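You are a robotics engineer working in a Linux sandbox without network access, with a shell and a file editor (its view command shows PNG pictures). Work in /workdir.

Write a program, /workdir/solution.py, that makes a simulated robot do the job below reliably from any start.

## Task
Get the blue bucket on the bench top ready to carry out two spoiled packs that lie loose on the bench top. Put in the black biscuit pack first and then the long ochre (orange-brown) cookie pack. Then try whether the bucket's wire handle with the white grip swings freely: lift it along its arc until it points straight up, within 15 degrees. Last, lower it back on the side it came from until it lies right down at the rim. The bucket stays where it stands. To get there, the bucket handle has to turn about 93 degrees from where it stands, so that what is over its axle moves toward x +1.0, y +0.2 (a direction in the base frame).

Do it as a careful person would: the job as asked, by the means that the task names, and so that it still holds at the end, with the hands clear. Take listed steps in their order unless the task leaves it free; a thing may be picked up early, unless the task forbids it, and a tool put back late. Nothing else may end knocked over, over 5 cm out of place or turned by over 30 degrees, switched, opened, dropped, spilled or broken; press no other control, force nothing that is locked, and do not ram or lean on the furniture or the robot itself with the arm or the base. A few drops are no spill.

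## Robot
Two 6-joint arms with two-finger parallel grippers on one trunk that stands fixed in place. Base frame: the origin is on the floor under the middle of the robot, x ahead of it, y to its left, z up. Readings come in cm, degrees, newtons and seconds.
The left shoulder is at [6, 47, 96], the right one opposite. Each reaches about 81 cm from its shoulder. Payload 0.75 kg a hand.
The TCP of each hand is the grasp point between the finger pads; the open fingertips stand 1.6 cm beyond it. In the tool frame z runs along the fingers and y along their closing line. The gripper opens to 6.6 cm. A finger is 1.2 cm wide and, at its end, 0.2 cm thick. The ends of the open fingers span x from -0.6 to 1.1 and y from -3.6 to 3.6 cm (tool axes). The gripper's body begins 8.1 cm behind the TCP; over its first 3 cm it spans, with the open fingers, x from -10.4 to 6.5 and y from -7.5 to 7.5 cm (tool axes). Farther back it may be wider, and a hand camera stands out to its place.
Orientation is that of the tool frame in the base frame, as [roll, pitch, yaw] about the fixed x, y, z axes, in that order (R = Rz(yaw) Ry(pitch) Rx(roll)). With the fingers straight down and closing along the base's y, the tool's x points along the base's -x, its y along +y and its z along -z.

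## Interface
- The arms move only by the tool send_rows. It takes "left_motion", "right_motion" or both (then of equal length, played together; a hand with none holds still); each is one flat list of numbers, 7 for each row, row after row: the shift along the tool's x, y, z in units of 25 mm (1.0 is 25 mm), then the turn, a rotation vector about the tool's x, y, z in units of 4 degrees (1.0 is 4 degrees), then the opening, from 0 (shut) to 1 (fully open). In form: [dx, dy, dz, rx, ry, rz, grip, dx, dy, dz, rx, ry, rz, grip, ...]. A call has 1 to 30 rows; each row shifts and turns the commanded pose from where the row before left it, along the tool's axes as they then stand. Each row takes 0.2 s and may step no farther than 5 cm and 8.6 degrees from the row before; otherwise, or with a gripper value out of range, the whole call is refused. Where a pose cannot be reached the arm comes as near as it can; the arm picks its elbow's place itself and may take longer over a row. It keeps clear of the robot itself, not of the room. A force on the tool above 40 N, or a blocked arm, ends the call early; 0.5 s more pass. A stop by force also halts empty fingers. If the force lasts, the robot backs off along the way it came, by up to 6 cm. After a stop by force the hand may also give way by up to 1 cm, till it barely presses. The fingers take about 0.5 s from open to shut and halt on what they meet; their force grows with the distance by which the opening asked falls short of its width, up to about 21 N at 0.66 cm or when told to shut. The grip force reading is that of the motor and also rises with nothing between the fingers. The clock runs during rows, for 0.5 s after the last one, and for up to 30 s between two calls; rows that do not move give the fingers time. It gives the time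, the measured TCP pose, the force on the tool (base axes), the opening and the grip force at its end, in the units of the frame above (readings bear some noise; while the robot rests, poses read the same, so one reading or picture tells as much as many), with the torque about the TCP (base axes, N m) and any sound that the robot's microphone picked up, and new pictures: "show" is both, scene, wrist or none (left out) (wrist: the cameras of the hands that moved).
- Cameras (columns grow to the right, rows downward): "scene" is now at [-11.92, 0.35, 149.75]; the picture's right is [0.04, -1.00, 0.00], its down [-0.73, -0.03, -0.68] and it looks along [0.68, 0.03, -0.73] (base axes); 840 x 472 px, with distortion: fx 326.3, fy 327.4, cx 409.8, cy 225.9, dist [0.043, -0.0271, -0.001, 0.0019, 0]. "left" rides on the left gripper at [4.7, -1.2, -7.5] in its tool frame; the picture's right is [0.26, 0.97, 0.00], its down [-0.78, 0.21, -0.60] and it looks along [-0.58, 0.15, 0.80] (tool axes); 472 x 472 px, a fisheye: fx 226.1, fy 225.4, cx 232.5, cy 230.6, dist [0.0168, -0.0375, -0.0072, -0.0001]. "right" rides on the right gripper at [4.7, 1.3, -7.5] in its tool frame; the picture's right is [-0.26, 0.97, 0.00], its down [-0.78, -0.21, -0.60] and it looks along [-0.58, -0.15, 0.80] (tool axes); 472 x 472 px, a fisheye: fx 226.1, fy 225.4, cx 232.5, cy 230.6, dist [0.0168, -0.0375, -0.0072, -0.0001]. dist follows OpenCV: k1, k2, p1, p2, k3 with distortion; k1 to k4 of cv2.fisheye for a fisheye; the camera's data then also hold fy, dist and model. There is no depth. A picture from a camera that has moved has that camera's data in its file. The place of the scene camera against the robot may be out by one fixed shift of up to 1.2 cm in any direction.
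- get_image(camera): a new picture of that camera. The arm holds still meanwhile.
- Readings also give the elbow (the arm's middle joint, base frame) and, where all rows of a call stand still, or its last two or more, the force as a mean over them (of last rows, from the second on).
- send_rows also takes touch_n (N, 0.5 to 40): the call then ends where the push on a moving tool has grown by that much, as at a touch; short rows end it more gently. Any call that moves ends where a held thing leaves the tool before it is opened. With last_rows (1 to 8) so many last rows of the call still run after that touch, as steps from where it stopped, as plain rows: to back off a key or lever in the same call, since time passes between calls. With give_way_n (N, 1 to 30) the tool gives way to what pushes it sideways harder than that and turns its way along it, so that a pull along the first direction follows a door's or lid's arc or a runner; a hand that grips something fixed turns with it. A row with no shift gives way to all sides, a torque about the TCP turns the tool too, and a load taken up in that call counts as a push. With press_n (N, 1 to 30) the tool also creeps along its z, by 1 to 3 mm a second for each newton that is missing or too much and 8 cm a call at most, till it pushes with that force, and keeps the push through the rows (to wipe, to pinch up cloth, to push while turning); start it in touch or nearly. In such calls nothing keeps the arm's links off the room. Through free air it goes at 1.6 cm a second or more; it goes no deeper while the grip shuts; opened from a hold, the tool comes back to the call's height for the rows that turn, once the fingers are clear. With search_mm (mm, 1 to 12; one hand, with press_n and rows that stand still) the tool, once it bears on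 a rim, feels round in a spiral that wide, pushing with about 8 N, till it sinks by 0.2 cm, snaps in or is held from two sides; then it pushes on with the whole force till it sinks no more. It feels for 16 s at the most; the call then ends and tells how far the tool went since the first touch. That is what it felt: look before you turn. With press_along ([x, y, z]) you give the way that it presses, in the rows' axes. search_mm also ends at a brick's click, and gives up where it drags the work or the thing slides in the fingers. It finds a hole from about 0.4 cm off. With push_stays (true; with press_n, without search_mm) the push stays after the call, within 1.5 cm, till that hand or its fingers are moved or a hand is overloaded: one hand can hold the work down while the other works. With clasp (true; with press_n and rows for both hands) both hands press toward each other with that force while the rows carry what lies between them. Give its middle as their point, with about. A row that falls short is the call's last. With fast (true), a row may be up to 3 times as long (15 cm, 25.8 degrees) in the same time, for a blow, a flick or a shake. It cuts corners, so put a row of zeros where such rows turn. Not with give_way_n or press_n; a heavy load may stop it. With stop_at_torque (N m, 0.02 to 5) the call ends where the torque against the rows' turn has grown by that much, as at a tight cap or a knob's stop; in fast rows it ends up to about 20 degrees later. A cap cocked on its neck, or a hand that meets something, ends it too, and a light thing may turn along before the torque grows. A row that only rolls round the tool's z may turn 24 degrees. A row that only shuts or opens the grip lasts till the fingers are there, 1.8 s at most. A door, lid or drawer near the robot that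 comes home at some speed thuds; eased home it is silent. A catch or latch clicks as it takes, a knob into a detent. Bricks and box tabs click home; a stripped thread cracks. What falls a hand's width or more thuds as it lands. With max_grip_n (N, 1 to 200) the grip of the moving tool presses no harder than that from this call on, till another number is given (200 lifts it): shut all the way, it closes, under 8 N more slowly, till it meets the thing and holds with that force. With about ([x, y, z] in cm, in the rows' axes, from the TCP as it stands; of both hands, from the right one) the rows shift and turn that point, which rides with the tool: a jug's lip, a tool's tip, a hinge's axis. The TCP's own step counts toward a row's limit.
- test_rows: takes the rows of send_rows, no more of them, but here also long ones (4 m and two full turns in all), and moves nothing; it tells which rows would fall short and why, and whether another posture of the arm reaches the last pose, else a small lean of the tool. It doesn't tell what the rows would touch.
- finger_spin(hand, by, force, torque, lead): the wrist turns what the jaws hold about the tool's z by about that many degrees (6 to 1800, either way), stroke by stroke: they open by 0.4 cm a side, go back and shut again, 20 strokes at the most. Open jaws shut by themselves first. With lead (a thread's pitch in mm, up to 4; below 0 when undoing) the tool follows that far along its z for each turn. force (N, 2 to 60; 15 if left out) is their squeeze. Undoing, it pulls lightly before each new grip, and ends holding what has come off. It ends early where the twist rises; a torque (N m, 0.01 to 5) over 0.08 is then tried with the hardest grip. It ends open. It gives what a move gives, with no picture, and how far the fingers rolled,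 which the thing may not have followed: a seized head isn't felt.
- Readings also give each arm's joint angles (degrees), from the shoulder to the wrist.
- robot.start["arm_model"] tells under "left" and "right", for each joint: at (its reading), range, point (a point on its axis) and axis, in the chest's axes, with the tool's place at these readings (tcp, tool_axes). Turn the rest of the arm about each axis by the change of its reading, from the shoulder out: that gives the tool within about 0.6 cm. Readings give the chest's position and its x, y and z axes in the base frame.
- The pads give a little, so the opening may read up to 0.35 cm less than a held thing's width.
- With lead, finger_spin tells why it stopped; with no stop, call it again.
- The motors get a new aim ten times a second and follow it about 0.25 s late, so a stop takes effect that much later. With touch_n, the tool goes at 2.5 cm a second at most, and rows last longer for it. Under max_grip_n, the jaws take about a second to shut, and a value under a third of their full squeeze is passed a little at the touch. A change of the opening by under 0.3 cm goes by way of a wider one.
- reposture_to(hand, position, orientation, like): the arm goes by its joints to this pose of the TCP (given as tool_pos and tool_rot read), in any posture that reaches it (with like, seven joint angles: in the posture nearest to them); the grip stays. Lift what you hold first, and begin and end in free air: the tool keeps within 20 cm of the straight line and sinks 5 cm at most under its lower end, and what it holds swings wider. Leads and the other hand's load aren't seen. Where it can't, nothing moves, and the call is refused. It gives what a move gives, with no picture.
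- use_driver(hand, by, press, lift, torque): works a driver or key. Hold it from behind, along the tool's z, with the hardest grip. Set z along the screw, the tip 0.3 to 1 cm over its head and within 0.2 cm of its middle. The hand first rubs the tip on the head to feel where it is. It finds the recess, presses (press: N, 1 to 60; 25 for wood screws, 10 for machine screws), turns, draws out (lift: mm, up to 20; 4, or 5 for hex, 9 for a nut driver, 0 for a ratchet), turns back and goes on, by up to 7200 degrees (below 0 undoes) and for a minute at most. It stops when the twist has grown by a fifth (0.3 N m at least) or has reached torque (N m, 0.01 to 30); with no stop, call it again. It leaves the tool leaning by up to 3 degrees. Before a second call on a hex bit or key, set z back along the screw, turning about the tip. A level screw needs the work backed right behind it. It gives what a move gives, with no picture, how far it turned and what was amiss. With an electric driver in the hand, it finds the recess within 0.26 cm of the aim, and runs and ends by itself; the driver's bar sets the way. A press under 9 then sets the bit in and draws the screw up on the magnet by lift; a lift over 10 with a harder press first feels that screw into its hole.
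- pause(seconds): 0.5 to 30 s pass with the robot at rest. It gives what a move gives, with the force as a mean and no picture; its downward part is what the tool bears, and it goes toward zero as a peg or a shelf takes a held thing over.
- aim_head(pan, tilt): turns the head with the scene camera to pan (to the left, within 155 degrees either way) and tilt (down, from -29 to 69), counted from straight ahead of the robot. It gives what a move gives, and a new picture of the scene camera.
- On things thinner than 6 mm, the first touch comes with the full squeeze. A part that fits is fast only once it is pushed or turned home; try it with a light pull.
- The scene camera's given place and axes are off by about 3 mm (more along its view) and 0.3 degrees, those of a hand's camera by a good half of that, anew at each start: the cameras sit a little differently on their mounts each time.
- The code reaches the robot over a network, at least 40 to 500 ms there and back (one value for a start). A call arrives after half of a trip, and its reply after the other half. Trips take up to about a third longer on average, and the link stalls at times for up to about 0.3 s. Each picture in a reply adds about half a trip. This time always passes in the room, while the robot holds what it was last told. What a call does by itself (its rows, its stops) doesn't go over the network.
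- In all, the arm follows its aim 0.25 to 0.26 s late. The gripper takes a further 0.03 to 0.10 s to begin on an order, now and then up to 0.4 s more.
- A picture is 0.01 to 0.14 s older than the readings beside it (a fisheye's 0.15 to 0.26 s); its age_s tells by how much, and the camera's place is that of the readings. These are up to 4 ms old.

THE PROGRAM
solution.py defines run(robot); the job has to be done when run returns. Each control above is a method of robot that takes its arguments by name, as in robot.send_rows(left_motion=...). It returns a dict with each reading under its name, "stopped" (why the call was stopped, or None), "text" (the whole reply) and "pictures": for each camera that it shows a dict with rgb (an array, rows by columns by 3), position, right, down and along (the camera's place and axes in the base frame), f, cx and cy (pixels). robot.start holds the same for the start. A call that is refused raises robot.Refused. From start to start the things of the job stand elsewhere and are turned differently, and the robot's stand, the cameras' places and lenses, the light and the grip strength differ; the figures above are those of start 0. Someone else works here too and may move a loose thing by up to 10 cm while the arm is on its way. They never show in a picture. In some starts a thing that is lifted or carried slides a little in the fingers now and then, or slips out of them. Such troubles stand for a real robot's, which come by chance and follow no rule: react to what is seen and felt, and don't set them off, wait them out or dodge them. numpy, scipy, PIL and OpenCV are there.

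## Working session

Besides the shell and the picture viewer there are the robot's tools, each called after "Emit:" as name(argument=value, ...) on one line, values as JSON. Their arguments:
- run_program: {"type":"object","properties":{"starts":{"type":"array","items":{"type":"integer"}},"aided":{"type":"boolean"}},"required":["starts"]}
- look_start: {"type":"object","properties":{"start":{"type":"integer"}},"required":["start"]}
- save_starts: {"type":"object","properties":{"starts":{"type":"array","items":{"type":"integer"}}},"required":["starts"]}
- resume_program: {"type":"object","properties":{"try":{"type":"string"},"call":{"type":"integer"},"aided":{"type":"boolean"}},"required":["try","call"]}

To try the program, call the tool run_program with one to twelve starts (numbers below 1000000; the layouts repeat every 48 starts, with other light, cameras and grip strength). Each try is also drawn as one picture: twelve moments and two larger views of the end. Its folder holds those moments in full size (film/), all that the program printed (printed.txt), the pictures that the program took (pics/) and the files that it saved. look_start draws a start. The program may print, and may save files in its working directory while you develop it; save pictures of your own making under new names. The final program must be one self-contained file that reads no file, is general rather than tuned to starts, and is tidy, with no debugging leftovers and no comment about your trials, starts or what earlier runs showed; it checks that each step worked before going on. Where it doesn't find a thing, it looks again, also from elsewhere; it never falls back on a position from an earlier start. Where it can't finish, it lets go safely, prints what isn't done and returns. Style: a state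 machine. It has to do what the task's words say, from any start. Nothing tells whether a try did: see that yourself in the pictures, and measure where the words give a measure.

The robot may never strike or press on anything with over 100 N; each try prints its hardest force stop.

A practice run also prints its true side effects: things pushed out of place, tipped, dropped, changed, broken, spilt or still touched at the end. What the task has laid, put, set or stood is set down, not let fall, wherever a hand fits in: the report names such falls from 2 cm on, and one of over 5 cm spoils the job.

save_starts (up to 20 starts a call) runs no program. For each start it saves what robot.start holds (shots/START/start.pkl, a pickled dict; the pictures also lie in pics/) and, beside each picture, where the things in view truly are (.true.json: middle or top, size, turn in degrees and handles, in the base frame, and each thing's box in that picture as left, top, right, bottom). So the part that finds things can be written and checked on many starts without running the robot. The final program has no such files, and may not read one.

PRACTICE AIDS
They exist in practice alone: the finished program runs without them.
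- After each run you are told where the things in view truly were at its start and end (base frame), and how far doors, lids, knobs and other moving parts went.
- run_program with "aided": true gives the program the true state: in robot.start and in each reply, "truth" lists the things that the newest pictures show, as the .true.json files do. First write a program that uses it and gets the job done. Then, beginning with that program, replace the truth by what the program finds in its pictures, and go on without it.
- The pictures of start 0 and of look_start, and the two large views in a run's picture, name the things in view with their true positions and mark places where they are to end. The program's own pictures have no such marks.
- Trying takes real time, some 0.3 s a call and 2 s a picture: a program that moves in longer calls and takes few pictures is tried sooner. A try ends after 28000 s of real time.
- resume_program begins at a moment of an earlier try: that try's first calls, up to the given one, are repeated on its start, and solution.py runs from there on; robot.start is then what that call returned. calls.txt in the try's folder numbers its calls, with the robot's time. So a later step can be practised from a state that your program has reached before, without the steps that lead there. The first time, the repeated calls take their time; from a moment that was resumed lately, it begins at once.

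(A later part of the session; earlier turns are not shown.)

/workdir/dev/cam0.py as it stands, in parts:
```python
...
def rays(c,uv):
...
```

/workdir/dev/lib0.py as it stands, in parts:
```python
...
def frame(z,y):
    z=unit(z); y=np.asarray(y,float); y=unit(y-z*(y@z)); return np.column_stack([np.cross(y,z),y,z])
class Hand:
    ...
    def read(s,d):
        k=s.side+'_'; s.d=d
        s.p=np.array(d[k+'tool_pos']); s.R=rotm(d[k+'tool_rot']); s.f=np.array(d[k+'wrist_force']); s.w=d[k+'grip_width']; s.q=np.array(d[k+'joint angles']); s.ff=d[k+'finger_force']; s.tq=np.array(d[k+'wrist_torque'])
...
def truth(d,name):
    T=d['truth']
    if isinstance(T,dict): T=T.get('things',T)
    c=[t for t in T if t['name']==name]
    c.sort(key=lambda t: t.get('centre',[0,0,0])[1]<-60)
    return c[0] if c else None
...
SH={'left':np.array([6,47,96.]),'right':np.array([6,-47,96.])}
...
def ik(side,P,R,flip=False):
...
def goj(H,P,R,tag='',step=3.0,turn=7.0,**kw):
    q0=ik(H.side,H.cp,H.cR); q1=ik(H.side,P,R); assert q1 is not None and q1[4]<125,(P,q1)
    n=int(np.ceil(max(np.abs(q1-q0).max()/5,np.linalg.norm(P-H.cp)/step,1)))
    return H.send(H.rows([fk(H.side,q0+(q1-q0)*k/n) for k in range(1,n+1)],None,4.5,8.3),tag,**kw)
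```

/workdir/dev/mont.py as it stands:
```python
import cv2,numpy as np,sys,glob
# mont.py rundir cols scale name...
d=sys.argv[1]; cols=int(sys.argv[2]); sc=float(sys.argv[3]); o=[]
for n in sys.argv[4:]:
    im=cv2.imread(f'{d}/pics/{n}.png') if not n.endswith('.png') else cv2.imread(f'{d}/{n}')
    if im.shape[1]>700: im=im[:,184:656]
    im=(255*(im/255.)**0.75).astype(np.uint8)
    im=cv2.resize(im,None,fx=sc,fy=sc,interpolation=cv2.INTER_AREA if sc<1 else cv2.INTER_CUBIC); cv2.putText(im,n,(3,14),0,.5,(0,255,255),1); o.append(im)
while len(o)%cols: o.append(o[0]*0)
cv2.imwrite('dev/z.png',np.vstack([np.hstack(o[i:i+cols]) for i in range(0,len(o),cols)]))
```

View /workdir/dev/z.png

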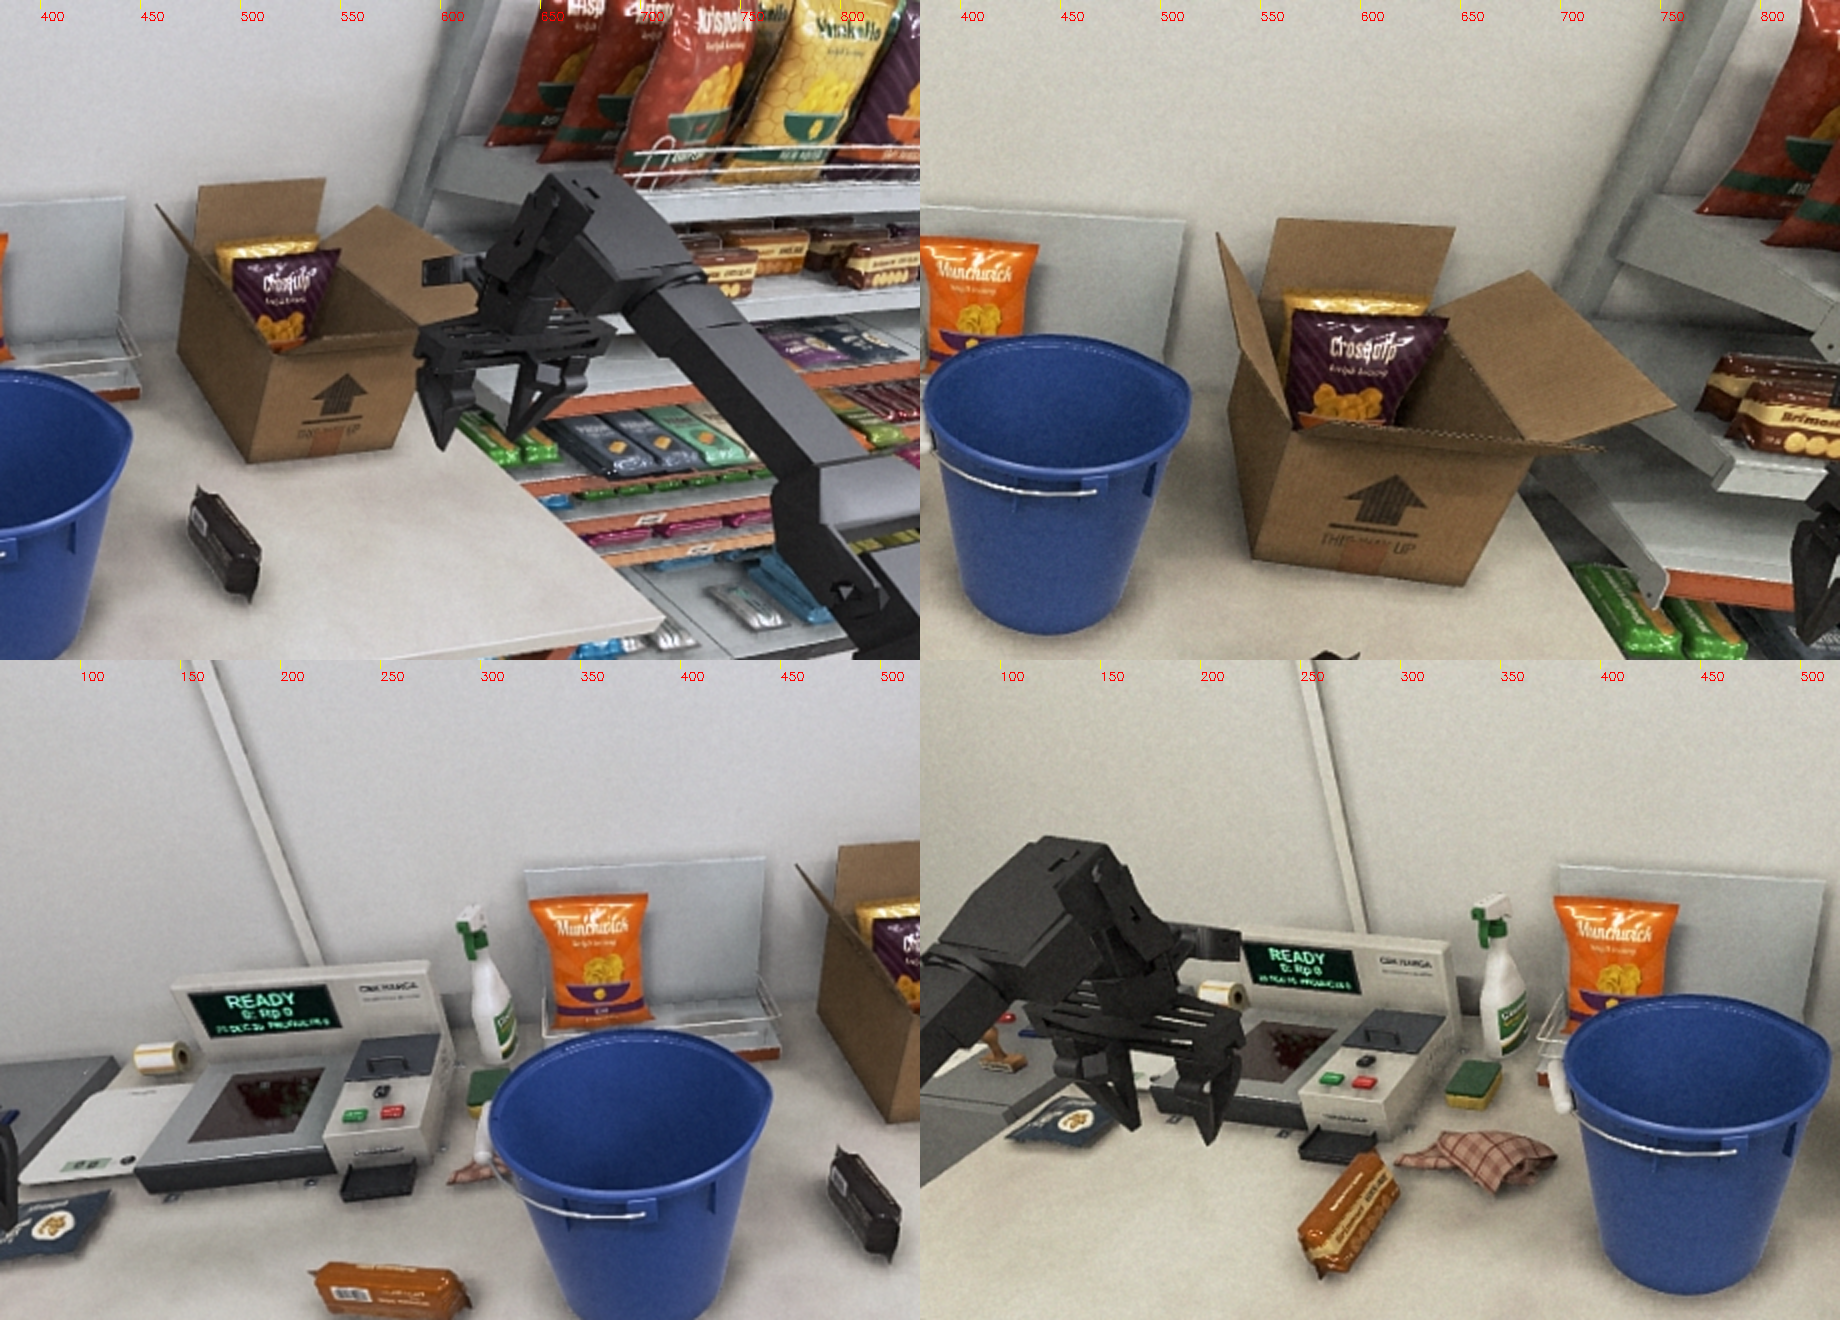

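```bash
cd /workdir; python3 - <<'E'
import sys; sys.path.insert(0,'dev')
from lib0 import *; from cam0 import *
c1=pickle.load(open('shots/11/start.pkl','rb'))['pictures']['scene']; c2=pickle.load(open('shots/22/start.pkl','rb'))['pictures']['scene']
o1=np.array([63.7,-57,0]); o2=np.array([63.7,-32,0])
def px(p):
    x,y=p; col=x>=920; row=y>=660
    return ((x-920*col)/2+(60 if row else 380),(y-660*row)/2)
def tri(a,b):
    d1=rays(c1,px(a))[0]; d2=rays(c2,px(b))[0]; p1=c1['position']-o1; p2=c2['position']-o2
    t=np.linalg.lstsq(np.c_[d1,-d2],p2-p1,rcond=None)[0]; return (p1+d1*t[0]+p2+d2*t[1])/2
def pl(c,o,a,z=85):
    d=rays(c,px(a))[0]; p=c['position']-o; return p+d*(z-p[2])/d[2]
for n,a,b in [('front bot L',(248,462),(1252,557)),('front bot R',(392,447),(1464,585)),('back bot L',(178,352),(1228,412)),('left flap back tip',(156,204),(1217,232)),('back flap L',(199,185),(1278,219)),('back flap R',(326,178),(1455,227)),('right flap back',(377,206),(1528,271)),('front flap L tip',(303,343),(1345,425)),
  ('station top R',(428,961),(1446,941)),('station front R bot',(430,1163),(1400,1140)),('station front L',(145,1192),(1158,1115)),('bottle top',(470,905),(1492,895)),('rack L',(527,871),(1560,866)),('rack R',(765,857),(1824,881)),('tray',(343,1202),(1300,1160)),('bag TL',(530,898),(1555,897)),('sponge',(470,1118),(1447,1103))]:
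    print(n,tri(a,b),pl(c1,o1,a),pl(c2,o2,b))
print('bench corner',pl(c1,o1,(665,617)),'edge',pl(c1,o1,(400,655)),'right edge',pl(c1,o1,(500,470)),pl(c2,o2,(1620,650)))
print('right flap front',pl(c2,o2,(1675,407),111.5),'front flap R',pl(c2,o2,(1605,450),112),'rack front',pl(c1,o1,(780,1058)), 'cloth',[pl(c2,o2,p) for p in ((1396,1163),(1497,1197),(1557,1160))], 'blue pack',[pl(c1,o1,p) for p in ((88,1250),(110,1195))])
E
```

```text
front bot L [-1.41 12.67 86.63] [ 0.22 11.67 85.  ] [ 0.66 12.1  85.  ]
front bot R [ -0.57 -12.2   85.63] [ -0.16 -12.69  85.  ] [  0.45 -12.75  85.  ]
back bot L [32.95 12.82 86.85] [35.77 11.67 85.  ] [36.32 12.18 85.  ]
left flap back tip [ 33.4   19.91 115.62] [124.17  -9.82  85.  ] [128.     7.78  85.  ]
back flap L [ 36.39  11.6  117.13] [139.85 -29.09  85.  ] [141.58  -9.38  85.  ]
back flap R [ 35.51 -11.   117.34] [138.63 -73.03  85.  ] [142.05 -54.2   85.  ]
right flap back [ 34.48 -21.57 112.24] [109.19 -74.19  85.  ] [111.93 -60.71  85.  ]
front flap L tip [  3.53   5.48 104.09] [ 34.68 -14.41  85.  ] [35.66 -6.07 85.  ]
station top R [ 25.93  80.28 106.71] [73.26 92.08 85.  ] [ 76.6  103.48  85.  ]
station front R bot [ 5.03 82.73 83.66] [ 2.88 82.08 85.  ] [ 4.02 81.97 85.  ]
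station front L [ -1.38 116.14  88.96] [  3.57 120.15  85.  ] [  3.01 121.17  85.  ]
bottle top [ 27.55  72.57 114.11] [106.74  85.9   85.  ] [108.38 103.11  85.  ]
rack L [ 35.2   64.   116.39] [131.99  71.64  85.  ] [135.88  91.55  85.  ]
rack R [ 36.81  24.4  115.91] [132.5   -2.14  85.  ] [135.72  16.07  85.  ]
tray [-6.93 90.72 88.52] [-3.26 92.66 85.  ] [-2.99 93.96 85.  ]
bag TL [ 31.32  63.92 113.2 ] [109.4   70.23  85.  ] [110.1   86.25  85.  ]
sponge [ 9.56 76.43 88.04] [12.81 77.33 85.  ] [14.43 78.73 85.  ]
bench corner [-36.8  -26.03  85.  ] edge [-36.32   8.51  85.  ] right edge [ -8.37 -25.62  85.  ] [ -7.13 -26.35  85.  ]
right flap front [  1.18 -23.2  111.5 ] front flap R [ -9.23 -12.11 112.  ] rack front [21.   23.62 85.  ] cloth [array([-1.1 , 80.24, 85.  ]), array([-5.31, 63.8 , 85.  ]), array([ 3.81, 57.85, 85.  ])] blue pack [array([ -6.53, 122.47,  85.  ]), array([  3.76, 124.67,  85.  ])]
```

```bash
cd /workdir
mkdir -p dev/src; cat > dev/src/00_head.py <<'E'
"""Put the black pack and then the ochre pack into the blue bucket, and swing its handle up and back.

Lengths are in cm and angles in degrees, in the robot's base frame unless said otherwise.
"""
from dataclasses import dataclass, replace

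import cv2
import numpy as np
from scipy.ndimage import map_coordinates
from scipy.optimize import least_squares, minimize
from scipy.spatial.transform import Rotation

UP = np.array([0.0, 0.0, 1.0])
BENCH_Z = 85.0
E
cat > dev/src/10_geom.py <<'E'


# ---------------------------------------------------------------- geometry

def unit(v):
    v = np.asarray(v, float)
    return v / np.linalg.norm(v, axis=-1, keepdims=True)


def wrap(angle, period=360.0):
    return (angle + period / 2) % period - period / 2


def heading(angle):
    """Level unit vectors with these compass angles."""
    a = np.radians(angle)
    return np.stack([np.cos(a), np.sin(a), np.zeros_like(a)], -1)


def bearing(v):
    return np.degrees(np.arctan2(v[..., 1], v[..., 0]))


def turn(axis, angle):
    """Rotation matrices about a coordinate axis (0, 1 or 2)."""
    a = np.radians(np.asarray(angle, float))
    i, j = (axis + 1) % 3, (axis + 2) % 3
    m = np.zeros(a.shape + (3, 3))
    m[..., axis, axis] = 1
    m[..., i, i] = m[..., j, j] = np.cos(a)
    m[..., j, i] = np.sin(a)
    m[..., i, j] = -np.sin(a)
    return m


def from_rotvec(v):
    return Rotation.from_rotvec(v, degrees=True).as_matrix()


def to_rotvec(m):
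    return Rotation.from_matrix(m).as_rotvec(degrees=True)


def inverse(m):
    return np.swapaxes(m, -1, -2)


def apply(m, v):
    return (m @ np.asarray(v, float)[..., None])[..., 0]


def carried(points, origin, axes):
    """Points of a body, for each of its poses."""
    return points @ inverse(axes) + origin[..., None, :]


def box_edges(low, high, step=2.0):
    """Points along the edges of a box."""
    ticks = [np.linspace(a, b, int(np.ceil((b - a) / step)) + 1) for a, b in zip(low, high)]
    grid = np.stack(np.meshgrid(*ticks), -1).reshape(-1, 3)
    return grid[(np.isclose(grid, low) | np.isclose(grid, high)).sum(1) >= 2]


def box_distance(p, low, high):
    """Signed distance of points from a box."""
    d = [np.maximum(a - p[..., i], p[..., i] - b) for i, (a, b) in enumerate(zip(low, high))]
    deepest = np.maximum(np.maximum(d[0], d[1]), d[2])
    return np.where(deepest < 0, deepest, np.sqrt(sum(np.maximum(c, 0) ** 2 for c in d)))


# ---------------------------------------------------------------- the arms' kinematics and shape

SHOULDER = {"left": np.array([6.0, 47.0, 96.0]), "right": np.array([6.0, -47.0, 96.0])}
UPPER_ARM = np.array([5.955, 0.0, 30.0])
FOREARM, HAND_LENGTH, FULL_OPENING = 30.0, 20.0, 6.6
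# Waist, shoulder, elbow, forearm roll, wrist pitch, wrist roll: kept off the stops and the singular postures.
JOINT_LOW = np.array([-150.0, -70.0, 22.0, -168.0, 12.0, -168.0])
JOINT_HIGH = np.array([150.0, 66.0, 160.0, 168.0, 121.0, 168.0])
HOME = np.array([0.0, -19.2, 90.7, 0.0, 108.5, 0.0])

FOREARM_SHAPE = box_edges((-1.7, -1.7, 2), (1.7, 1.7, 20))
WRIST_MOTOR_SHAPE = np.vstack([box_edges((-1.9, -2.5, -5), (1.9, 2.5, 1.3)),
                               box_edges((-1.9, -2.5, -10), (1.9, 4.0, -5))])
WRIST_SHAPE = box_edges((-2.2, -2.8, -1.2), (2.0, 2.8, 7))
PALM_SHAPE = np.vstack([box_edges((-2.2, -7.3, -10.2), (2.6, 7.3, -7.2), 2.5),
                        box_edges((-10.4, -2.2, -13), (-6, 2.2, -8.6), 2.3),
                        box_edges((3.7, -2.3, -9.3), (6.3, 2.3, -7.2), 2.7),
                        box_edges((-2.2, -2.2, -14), (2.6, 2.2, -11), 3)])
# One finger, with y counted from its tip's inner face.
FINGER_SHAPE = np.array([(x, y, z) for z, xs, ys in ((1.6, (-0.6, 1.1), (0.1,)),
                                                    (0.0, (-0.9, 1.4), (0.1, 0.9)),
                                                    (-2.0, (-1.5, 2.1), (0.3, 1.9)),
                                                    (-4.0, (-2.1, 2.9), (0.5, 2.8)),
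                                                    (-6.0, (-2.3, 3.2), (0.7, 3.1))) for x in xs for y in ys])


def link_poses(side, q):
    """Origin and axes of the forearm, the wrist motor, the wrist and the tool, for joint angles q."""
    q = np.asarray(q, float)
    waist = turn(2, q[..., 0])
    elbow = SHOULDER[side] + waist @ turn(1, q[..., 1]) @ UPPER_ARM
    forearm = waist @ turn(1, q[..., 1] + q[..., 2])
    wrist = elbow + FOREARM * forearm[..., 2]
    rolled = forearm @ turn(2, q[..., 3])
    pitched = rolled @ turn(1, q[..., 4])
    tool = pitched @ turn(2, q[..., 5])
    return (elbow, forearm), (wrist, rolled), (wrist, pitched), (wrist + HAND_LENGTH * tool[..., 2], tool)


def tool_pose(side, q):
    return link_poses(side, q)[-1]


def joints_for(side, pos, axes):
    """Joint angles for tool poses, elbow up; NaN where the wrist is out of reach."""
    v = pos - HAND_LENGTH * axes[..., 2] - SHOULDER[side]
    d, upper = np.linalg.norm(v, axis=-1), np.linalg.norm(UPPER_ARM)
    offset = np.degrees(np.arctan2(UPPER_ARM[0], UPPER_ARM[2]))
    with np.errstate(invalid="ignore"):
        at_shoulder = np.degrees(np.arccos((upper ** 2 + d ** 2 - FOREARM ** 2) / (2 * upper * d)))
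        at_wrist = np.degrees(np.arccos((FOREARM ** 2 + d ** 2 - upper ** 2) / (2 * FOREARM * d)))
    waist = bearing(v)
    shoulder = np.degrees(np.arccos(v[..., 2] / d)) - at_shoulder - offset
    elbow = at_shoulder + at_wrist + offset
    m = inverse(turn(2, waist) @ turn(1, shoulder + elbow)) @ axes
    roll = np.degrees(np.arctan2(m[..., 1, 2], m[..., 0, 2]))
    pitch = np.degrees(np.arccos(np.clip(m[..., 2, 2], -1, 1)))
    twist = np.degrees(np.arctan2(m[..., 2, 1], -m[..., 2, 0]))
    return np.stack([waist, shoulder, elbow, roll, pitch, twist], -1)


def joint_slack(q):
    """How far postures are inside the joint limits (negative outside of them)."""
    return np.nan_to_num(np.minimum(q - JOINT_LOW, JOINT_HIGH - q).min(-1), nan=-99.0)


def followable(q):
    """Whether the arm can pass through each series of postures (the last axis but one) without a jump."""
    return (joint_slack(q).min(-1) >= 0) & (np.nan_to_num(np.abs(np.diff(q, axis=-2))).max((-1, -2)) < 60)


def finger_points(opening):
    finger = FINGER_SHAPE + [0, opening / 2, 0]
    return np.vstack([finger, finger * [1, -1, 1]])


def arm_points(side, q):
    """Points on the outline of the arm from the elbow to the palm."""
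    shapes = FOREARM_SHAPE, WRIST_MOTOR_SHAPE, WRIST_SHAPE, PALM_SHAPE
    return np.concatenate([carried(s, *pose) for s, pose in zip(shapes, link_poses(side, q))], -2)


# ---------------------------------------------------------------- cameras

def project(cam, points):
    """Pixels of points in the base frame."""
    p = (np.asarray(points, float) - cam["position"]) @ np.array([cam["right"], cam["down"], cam["along"]]).T
    x, y, z, k = p[..., 0], p[..., 1], p[..., 2], cam["dist"]
    if cam["model"] == "fisheye":
        r = np.hypot(x, y) + 1e-9
        t = np.arctan2(r, z)
        t2 = np.minimum(t, 1.2) ** 2
        s = t * (1 + t2 * (k[0] + t2 * (k[1] + t2 * (k[2] + t2 * k[3])))) / r
        u, v = x * s, y * s
    else:
        x, y = x / np.maximum(z, 1.0), y / np.maximum(z, 1.0)
        r2 = np.minimum(x * x + y * y, 2.5)
        s = 1 + r2 * (k[0] + r2 * (k[1] + r2 * k[4]))
        u = x * s + 2 * k[2] * x * y + k[3] * (r2 + 2 * x * x)
        v = y * s + 2 * k[3] * x * y + k[2] * (r2 + 2 * y * y)
    return np.stack([cam["f"] * u + cam["cx"], cam["fy"] * v + cam["cy"]], -1)


def sight_lines(cam, pixels):
    """Unit directions in the base frame along which these pixels look."""
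    pixels = np.asarray(pixels, float)
    u, v, k = (pixels[..., 0] - cam["cx"]) / cam["f"], (pixels[..., 1] - cam["cy"]) / cam["fy"], cam["dist"]
    if cam["model"] == "fisheye":
        t = r = np.hypot(u, v) + 1e-9
        for _ in range(8):
            t2 = np.minimum(t, 1.2) ** 2
            t = r / (1 + t2 * (k[0] + t2 * (k[1] + t2 * (k[2] + t2 * k[3]))))
        d = np.stack([u / r * np.sin(t), v / r * np.sin(t), np.cos(t)], -1)
    else:
        x, y = u, v
        for _ in range(8):
            r2 = np.minimum(x * x + y * y, 2.5)
            s = 1 + r2 * (k[0] + r2 * (k[1] + r2 * k[4]))
            x, y = ((u - 2 * k[2] * x * y - k[3] * (r2 + 2 * x * x)) / s,
                    (v - 2 * k[3] * x * y - k[2] * (r2 + 2 * y * y)) / s)
        d = unit(np.stack([x, y, np.ones_like(x)], -1))
    return d @ np.array([cam["right"], cam["down"], cam["along"]])


def on_level(cam, pixels, z):
    """Where the sight lines of pixels meet the level plane at height z."""
    d = sight_lines(cam, pixels)
    return cam["position"] + d * ((z - cam["position"][2]) / np.minimum(d[..., 2:], -1e-3))
E
cat > dev/e4.py <<'E'
def run(robot):
    L=Hand(robot,'left'); R=Hand(robot,'right')
    b=truth(robot.start,'bucket'); B=np.array(b['centre']); B[2]=109.5
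    az=np.radians(b['yaw']-90); u=np.array([np.cos(az),np.sin(az),0]); a=np.array([-u[1],u[0],0]); Z=np.array([0,0,1.])
    k=0
    def shot(P,Q):
        nonlocal k
        d=goj(L,P,Q,show='both'); pickle.dump(d,open(f'show{k}.pkl','wb')); k+=1
    for P,Q in poses(B,u,a,Z): shot(P,Q)
def poses(B,u,a,Z):
    r=unit((B-SH['left'])*[1,1,0]); y=np.array([-r[1],r[0],0]); n=unit(u-a*-1)
    return [(B-r*20+Z*12,frame(r*.5-Z,y)),(B-r*8+Z*9,frame(r*.7-Z,y)),(B+u*13+Z*6,frame(r*.5-Z,y)),
      (B+u*19+Z*4,frame(-u*.7-Z,a)),(B+u*22+Z*3,frame(-u-Z*.5,a+Z*.8)),(B+u*20-Z*.5,frame(-u-Z*.1,Z)),(B+u*17.2-Z*.5,frame(-u-Z*.1,Z)),(B+u*20-Z*.5,frame(-u-Z*.1,Z)),
      (B+n*20,frame(-u-Z*.1,Z)),(B+n*17,frame(-u-Z*.1,Z))]
E
python3 - <<'E'
exec(open('/workdir/dev/lib0.py').read()+open('/workdir/dev/e4.py').read())
u=np.array([0,1.,0]);a=np.array([-1.,0,0])
for P,Q in poses(np.array([42.2,-3.2,109.5]),u,a,np.array([0,0,1.])): print(P,ik('left',P,Q))
E
```

```text
[ 30.5   13.02 121.5 ] [-54.2    0.31  63.12  -0.    90.01   0.  ]
[ 37.52   3.29 118.5 ] [-54.2   18.22  47.68   0.    79.11   0.  ]
[ 42.2   9.8 115.5] [-44.04  18.32  50.62  -4.55  84.87   9.52]
[ 42.2  15.8 113.5] [ -28.59   11.4    67.74  -30.46   83.39 -119.76]
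[ 42.2  18.8 112.5] [ -15.9     3.78   94.07  -64.54   72.31 -125.54]
[ 42.2  16.8 109. ] [ -15.88    9.63  107.3   -92.07   73.27 -153.56]
[ 42.2  14.  109. ] [ -19.89   11.08  105.25  -93.73   69.66 -154.  ]
[ 42.2  16.8 109. ] [ -15.88    9.63  107.3   -92.07   73.27 -153.56]
[ 28.06  10.94 109.5 ] [ -36.22   -8.61  128.75 -104.61   56.05 -147.25]
[ 30.18   8.82 109.5 ] [ -37.09   -3.3   122.87 -104.79   55.18 -147.69]
```

```bash
cd /workdir; cat dev/lib0.py dev/e4.py > solution.py
```

```text
(no output)
```

Emit:
run_program(starts=[11], aided=true)

```text
start 11: the program ran to its end; ended at 24 s after 10 calls; force stops 0; side effects: none; picture: runs/008_start11/film.png
truly, at the start (base frame, cm): chocolate biscuit pack middle [44.7, -32.7, 88.7], turned 9.0 degrees; bucket middle [42.2, -3.2, 98.2], turned 179.0 degrees; cookie pack middle [41.6, 25.6, 88.3], turned 75.0 degrees; bucket handle middle [42.4, 10.1, 108.8], turned to 93.0 degrees (shut 93.0, open -93.0); stock carton left flap middle [58.8, -57.0, 108.6], turned to 52.3 degrees (shut -90.0, open 60.0)
truly, at the end (base frame, cm): chocolate biscuit pack middle [44.7, -32.7, 88.7], turned 9.0 degrees; bucket middle [42.2, -3.2, 98.2], turned 179.0 degrees; cookie pack middle [41.6, 25.6, 88.3], turned 75.0 degrees; bucket handle middle [42.4, 10.1, 108.8], turned to 93.0 degrees (shut 93.0, open -93.0); stock carton left flap middle [58.8, -57.0, 108.6], turned to 52.3 degrees (shut -90.0, open 60.0); checked cloth middle [63.5, 9.4, 86.9], its own corners [[60.6, 8.6, 85.1], [66.9, 2.8, 85.3], [57.6, 7.1, 85.2], [61.0, 22.9, 85.5]], 17% lying open
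truly, parts that move: bucket handle turns from 93 (shut) to -93 (open) degrees: 93 at the start, 93 to 93 on the way, 93 at the end; stock carton left flap turns from -90 (shut) to 60 (open) degrees: 52.3 at the start, 52.3 to 52.3 on the way, 52.3 at the end; clear key slides from 0 (shut) to 3 (open) mm: -0 at the start, -0 to -0 on the way, -0 at the end; print key slides from 0 (shut) to 3 (open) mm: -0 at the start, -0 to -0 on the way, -0 at the end
 left t 3.0 p [ 30.3   13.45 121.28] err [-0.2   0.43 -0.22] rerr [0.8  0.03 0.43] f [ -8.5  12.4 -12.3] tq [0.34 0.11 0.1 ] w 6.6 0.1 q [54.4 -0.4  0.  64.2 -0.6 90.3  0.3]  
 left t 5.0 p [ 37.35   3.54 118.16] err [-0.17  0.25 -0.34] rerr [1.14 0.11 0.2 ] f [-10.5  15.6 -11. ] tq [ 0.42  0.3  -0.04] w 6.6 0.0 q [54.5 18.   0.  48.3 -0.8 79.8  0.1]  
 left t 6.6 p [ 42.31   9.63 115.85] err [-0.12 -0.17  0.35] rerr [ 0.34 -0.53 -0.08] f [-3.8  2.9  0.1] tq [-0.07 -0.22  0.06] w 6.6 0.0 q [44.3 19.1  0.  48.7  3.9 85.8 -9.5]  
 left t 12.7 p [ 43.06  15.55 112.08] err [ 0.53 -0.25 -1.42] rerr [ 1.31  0.97 -0.58] f [ 19.6 -10.5   8.6] tq [ 0.23  0.04 -0.03] w 6.6 0.0 q [ 28.4  14.4   0.   65.7  30.3  84.7 118.4]  
 left t 14.9 p [ 42.99  18.67 111.2 ] err [ 0.41 -0.13 -1.3 ] rerr [ 1.12  1.02 -0.81] f [17.7 -4.6  3. ] tq [ 0.11  0.15 -0.38] w 6.6 0.0 q [ 15.8   7.    0.   91.8  63.6  74.  125. ]  
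 left t 18.2 p [ 42.6   16.81 109.36] err [0.05 0.01 0.36] rerr [ 0.76 -1.31 -0.19] f [ 1.4 -1.8  5.9] tq [ 0.34 -0.13  0.28] w 6.6 0.0 q [ 15.6  10.4   0.  104.9  90.3  74.1 154.1]  
 left t 19.2 p [ 42.32  14.27 109.06] err [-0.18  0.27  0.06] rerr [ 0.78 -0.22 -0.5 ] f [-13.7   5.6   0. ] tq [-0.02 -0.06 -0.38] w 6.6 0.1 q [ 19.3  11.7   0.  103.7  91.7  71.1 155.2]  
 left t 20.2 p [ 42.91  16.49 108.46] err [ 0.36 -0.31 -0.54] rerr [ 0.81  0.89 -0.11] f [10.7 -4.4 -1.1] tq [0.07 0.   0.41] w 6.6 0.0 q [ 16.   11.8   0.  104.8  90.7  73.8 155. ]  
 left t 22.3 p [ 28.88  10.94 108.55] err [ 0.57 -0.25 -0.95] rerr [ 0.8   0.28 -0.3 ] f [13.2 -7.4 -1.9] tq [-0.11 -0.05 -0.38] w 6.6 0.0 q [ 34.8  -5.9   0.  127.4 102.9  58.3 147.1]  
 left t 23.5 p [ 30.17   9.21 109.31] err [-0.22  0.18 -0.19] rerr [ 0.38 -0.61 -0.1 ] f [-9.6  9.6 -2. ] tq [-0.09 -0.04 -0.44] w 6.6 0.1 q [ 36.2  -3.1   0.  122.8 103.2  56.6 147.6]
```

```bash
cd /workdir; R=$(ls -d runs/* | tail -1); python3 dev/mont.py $R 3 1.25 001_left 002_left 003_left 004_left 006_left 007_left 009_left 010_left 010_scene
```

```text
(no output)
```

View /workdir/dev/z.png

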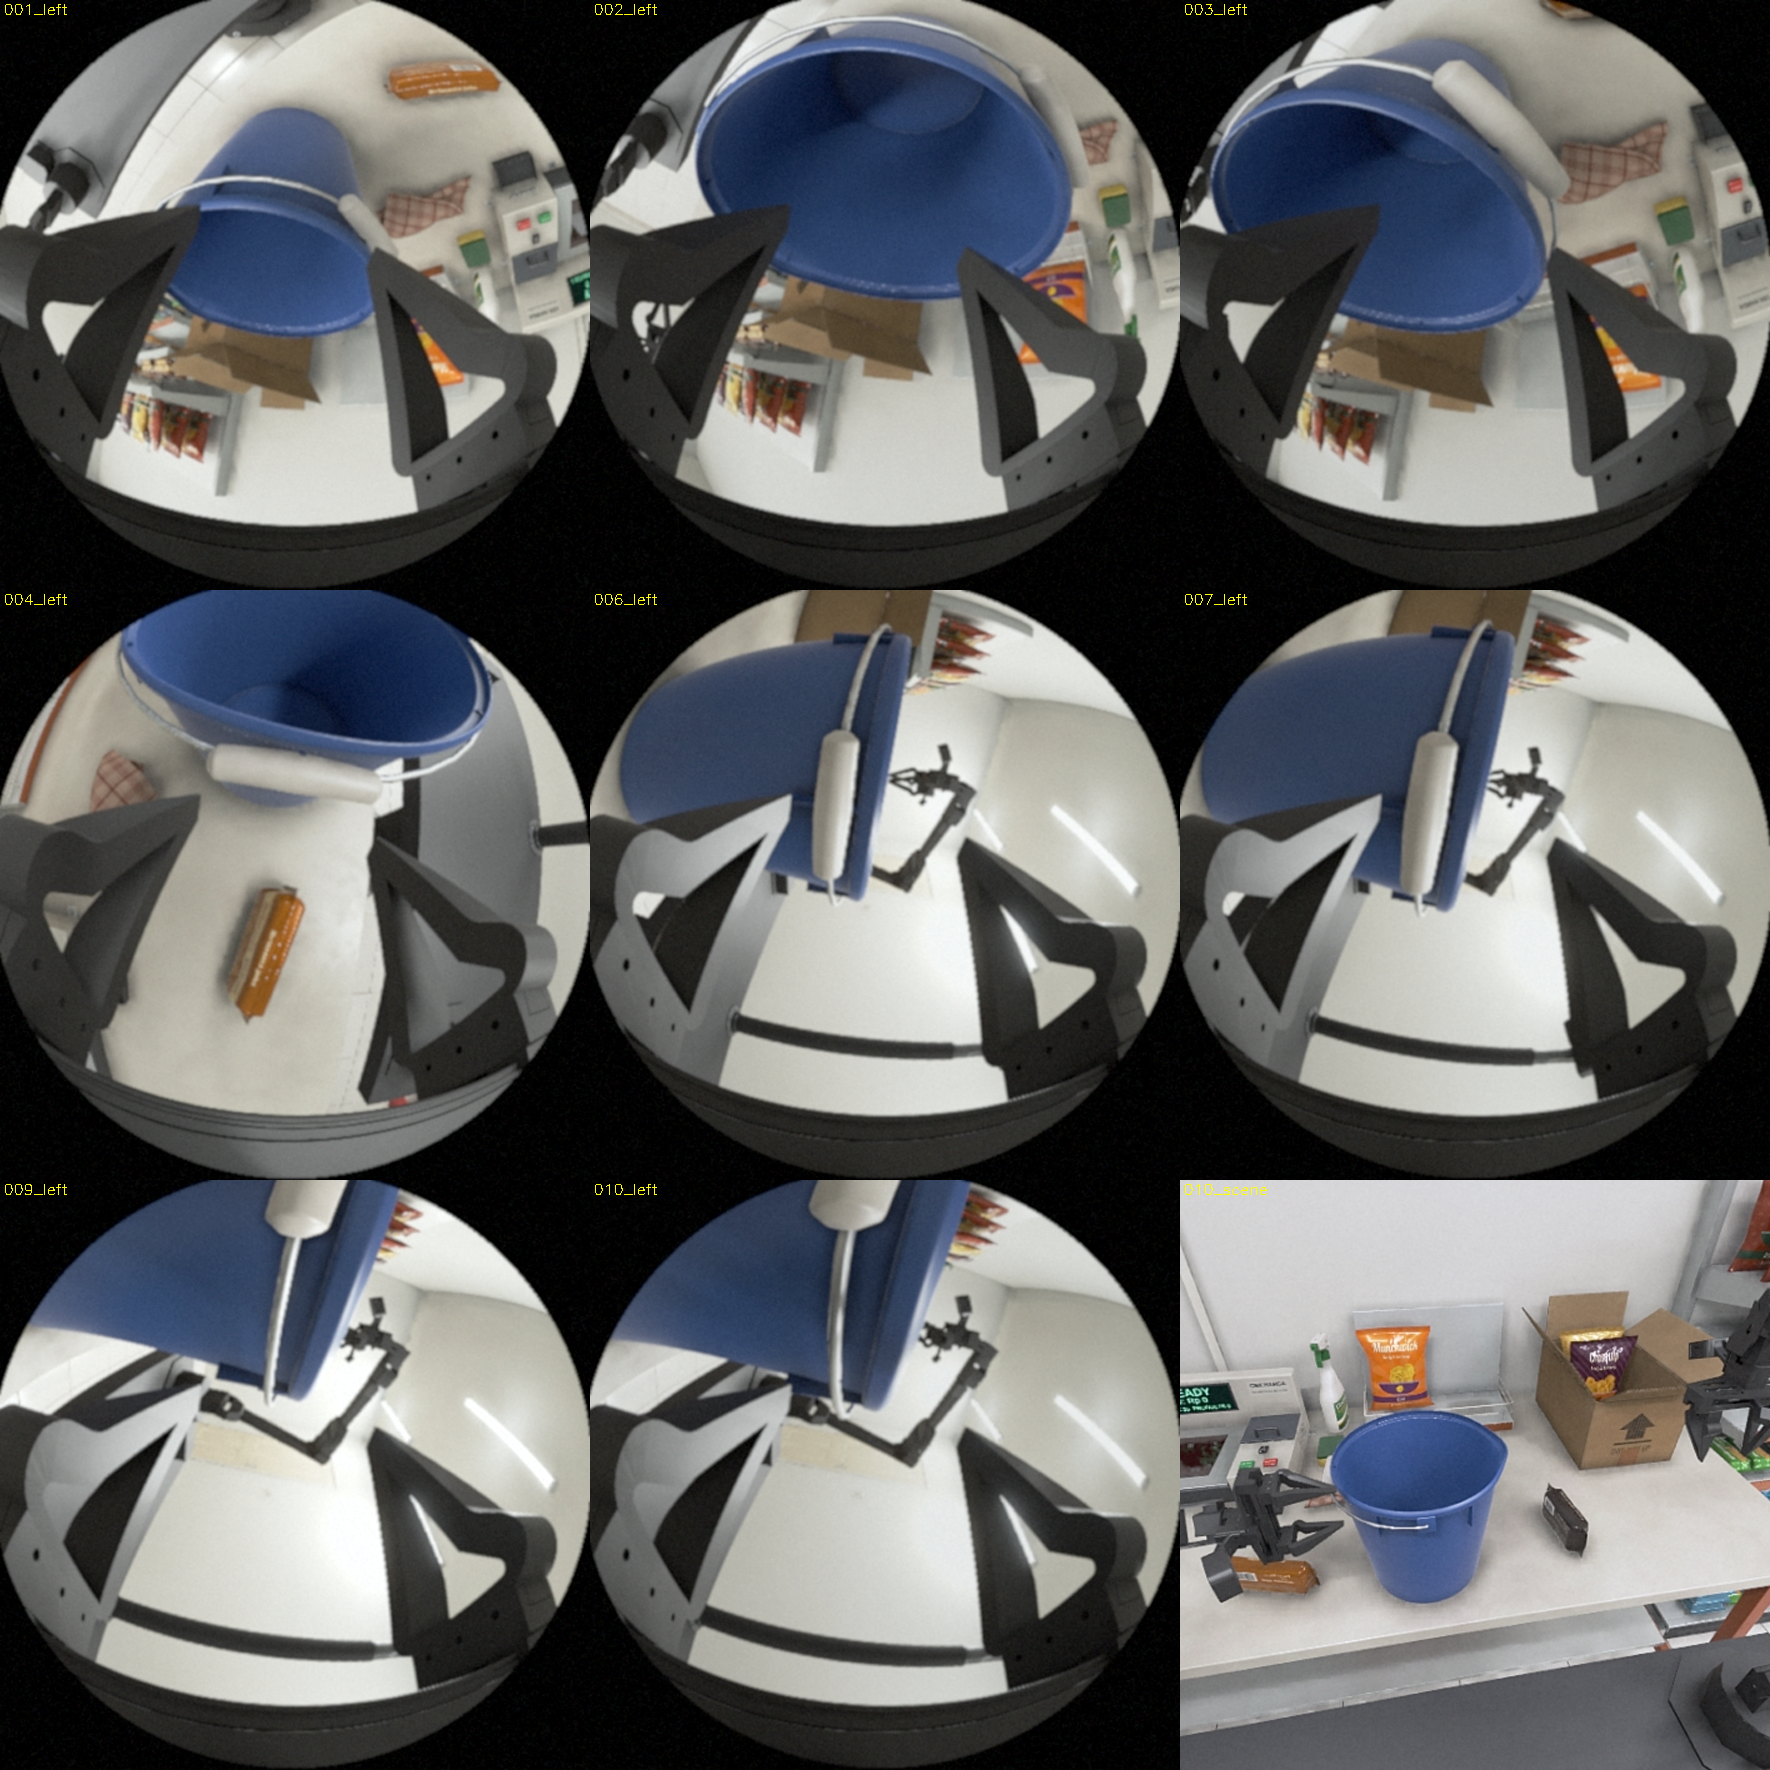

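```bash
cd /workdir
cat > dev/load.py <<'E'
import sys,glob,json,pickle,os,re
exec(''.join(open(f).read() for f in sorted(glob.glob('/workdir/dev/src/*.py'))))
np.set_printoptions(precision=2,suppress=True,linewidth=170)
def loadpic(path):
    c=json.load(open(path+'.json')); c={k:(np.array(v) if isinstance(v,list) else v) for k,v in c.items()}
    c['rgb']=cv2.imread(path+'.png')[...,::-1].copy(); return c
def start(s): return pickle.load(open(f'/workdir/shots/{s}/start.pkl','rb'))
def true(s):
    T={}
    for c in ('scene','left','right'):
        for t in json.load(open(f'/workdir/shots/{s}/pics/000_{c}.true.json'))['things']:
            if t['name'] not in T or abs(T[t['name']]['centre'][2]-88)>abs(t['centre'][2]-88): T[t['name']]=t
    return T
def draw(im,c,P,col,S=1,closed=False,dots=False):
    u=((project(c,P)+.5)*S-.5)
    if dots:
        for p in u: cv2.circle(im,tuple(np.round(p).astype(int)),1,col,-1)
    else: cv2.polylines(im,[np.round(u*16).astype(np.int32)],closed,col,1,cv2.LINE_AA,4)
def big(c,S=1,g=0.75): return cv2.resize((255*(c['rgb'][...,::-1]/255.)**g).astype(np.uint8),None,fx=S,fy=S,interpolation=cv2.INTER_CUBIC)
def sheet(o,cols,path='/workdir/dev/z.png'):
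    o=list(o)
    while len(o)%cols: o.append(o[0]*0)
    cv2.imwrite(path,np.vstack([np.hstack(o[i:i+cols]) for i in range(0,len(o),cols)]))
E
cat > dev/t_shape.py <<'E'
exec(open('/workdir/dev/load.py').read())
def blue(rgb):
    f=cv2.GaussianBlur(rgb.astype(np.float32),(0,0),0.8)
    return f,(f[...,2]-np.maximum(f[...,0]*1.35,f[...,1]*1.2)-4)
def outline(c,side):
    f,b=blue(c['rgb']); m=(b>0).astype(np.uint8); m=cv2.morphologyEx(m,cv2.MORPH_OPEN,np.ones((3,3)))
    m=cv2.morphologyEx(m,cv2.MORPH_CLOSE,np.ones((3,3)))
    P=[]
    for ct in cv2.findContours(m,cv2.RETR_EXTERNAL,cv2.CHAIN_APPROX_NONE)[0]:
        if cv2.contourArea(ct)<200: continue
        p=ct[:,0].astype(float); t=np.roll(p,-3,0)-np.roll(p,3,0); t/=np.linalg.norm(t,axis=1)[:,None]+1e-9; n=np.c_[-t[:,1],t[:,0]]
        s=np.arange(-4,4.01,.5); g=p[:,None]+n[:,None]*s[:,None]
        col=np.stack([map_coordinates(f[...,k],[g[...,1],g[...,0]],order=1) for k in range(3)],-1)
        i,o=col[:,:2].mean(1),col[:,-2:].mean(1); w=((col-o[:,None])*(i-o)[:,None]).sum(-1)/(((i-o)**2).sum(-1)[:,None]+1e-6)
        e=-4.25+.5*np.clip(w,0,1).sum(1); q=p+n*e[:,None]
        ok=(o.max(1)>55)&(np.hypot(*(q-236).T)<228)
        P.append(q[ok][::3])
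    return np.vstack(P)
def sdf(p,yaw,g):
    r0,rt,r1,tube,sp,sw,half=g
    r=np.hypot(p[...,0],p[...,1]); z=p[...,2]; az=np.radians(wrap(bearing(p)-yaw-180))
    s=sp*np.exp(-(az/sw)**2)
    a=(r-r0-(rt-r0)*z/26)*0.995; b=np.maximum(-z,z-26); cone=np.minimum(np.maximum(a,b),0)+np.hypot(np.maximum(a,0),np.maximum(b,0))
    a=r-(r1-tube)-s; b=np.abs(z-(26.5-half))-(half-tube); rim=np.minimum(np.maximum(a,b),0)+np.hypot(np.maximum(a,0),np.maximum(b,0))-tube
    return np.minimum(cone,rim)
def resid(c,d,x,B,yaw,g):
    o=c['position']+x[:3]-B; d=d@from_rotvec(x[3:6]).T; D=np.linalg.norm(o-[0,0,13]); t=np.arange(max(D-20,2),D+20,.25)
    s=sdf(o+d[:,None]*t[:,None],yaw,g); k=s.argmin(1); return s.min(1)/t[k]*226
B=np.array([42.2,-3.2,85]); yaw=89
V=[loadpic(f'runs/008_start11/pics/{k:03d}_left') for k in range(1,11)]
U=[outline(c,'left') for c in V]; Dn=[sight_lines(c,u) for c,u in zip(V,U)]
g=np.array([10.3,13.2,13.82,.45,.93,.27,.55]); X=[]
for c,d in zip(V,Dn):
    x=np.zeros(6)
    for sc in (10,3,1):
        x=least_squares(lambda x:np.r_[resid(c,d,x,B,yaw,g),x[:3]*1.,x[3:]*.15],x,loss='cauchy',f_scale=sc,diff_step=None,x_scale=[1,1,1,4,4,4],max_nfev=15).x
    r=resid(c,d,x,B,yaw,g); print(x,len(r),np.median(np.abs(r)).round(2),(np.abs(r)<1.5).mean().round(2)); X.append(x)
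pickle.dump((X,U),open('dev/tmp.pkl','wb'))
o=[]
for c,u,x,d in zip(V,U,X,Dn):
    im=big(c,1.25); r=resid(c,d,x,B,yaw,g); R=from_rotvec(x[3:]); c=dict(c,position=c['position']+x[:3],**{k:R@c[k] for k in('right','down','along')})
    for p,e in zip(u,r): cv2.circle(im,tuple(((p+.5)*1.25).astype(int)),1,(0,255,0) if abs(e)<1 else (0,0,255) if e>0 else (0,255,255),-1)
    a=np.arange(-90,91,3); h=heading(yaw+a)*14.6; h[:,2]=109.5-85-14.6*np.cos(np.radians(a))*.052; draw(im,c,h+B,(255,0,255),1.25)
    o.append(im)
sheet([o[i] for i in (0,1,2,3,4,5,7,8,9)],3)
E
time python3 dev/t_shape.py
```

```text
[ 0.08  3.24 -1.11 -2.18  0.84 -3.87] 203 2.17 0.45
[-0.1   0.17  1.66  2.73  5.04  0.21] 209 2.3 0.42
[ 0.72 -2.88  6.13 14.66  6.31 -1.37] 154 4.55 0.2
[-0.19 -3.64  2.62 17.06  3.55 -2.25] 107 0.96 0.67
[ 0.35  1.31  2.18 -2.8  -2.23 -0.7 ] 278 2.89 0.42
[  1.12   3.83  -1.13 -17.05  -8.1    2.15] 302 8.25 0.21
[  1.33   4.22  -1.01 -17.86  -8.43   2.39] 298 8.53 0.19
[  0.2    2.36   0.61 -10.98  -5.32   4.21] 306 8.7 0.22
[ 1.65 -3.61  1.77 -9.14  1.57 -1.52] 229 7.6 0.27
[  0.33  -1.21   0.73 -12.63   1.97   1.26] 226 9.8 0.22
real	0m9.540s
user	0m9.072s
sys	0m0.568s
```

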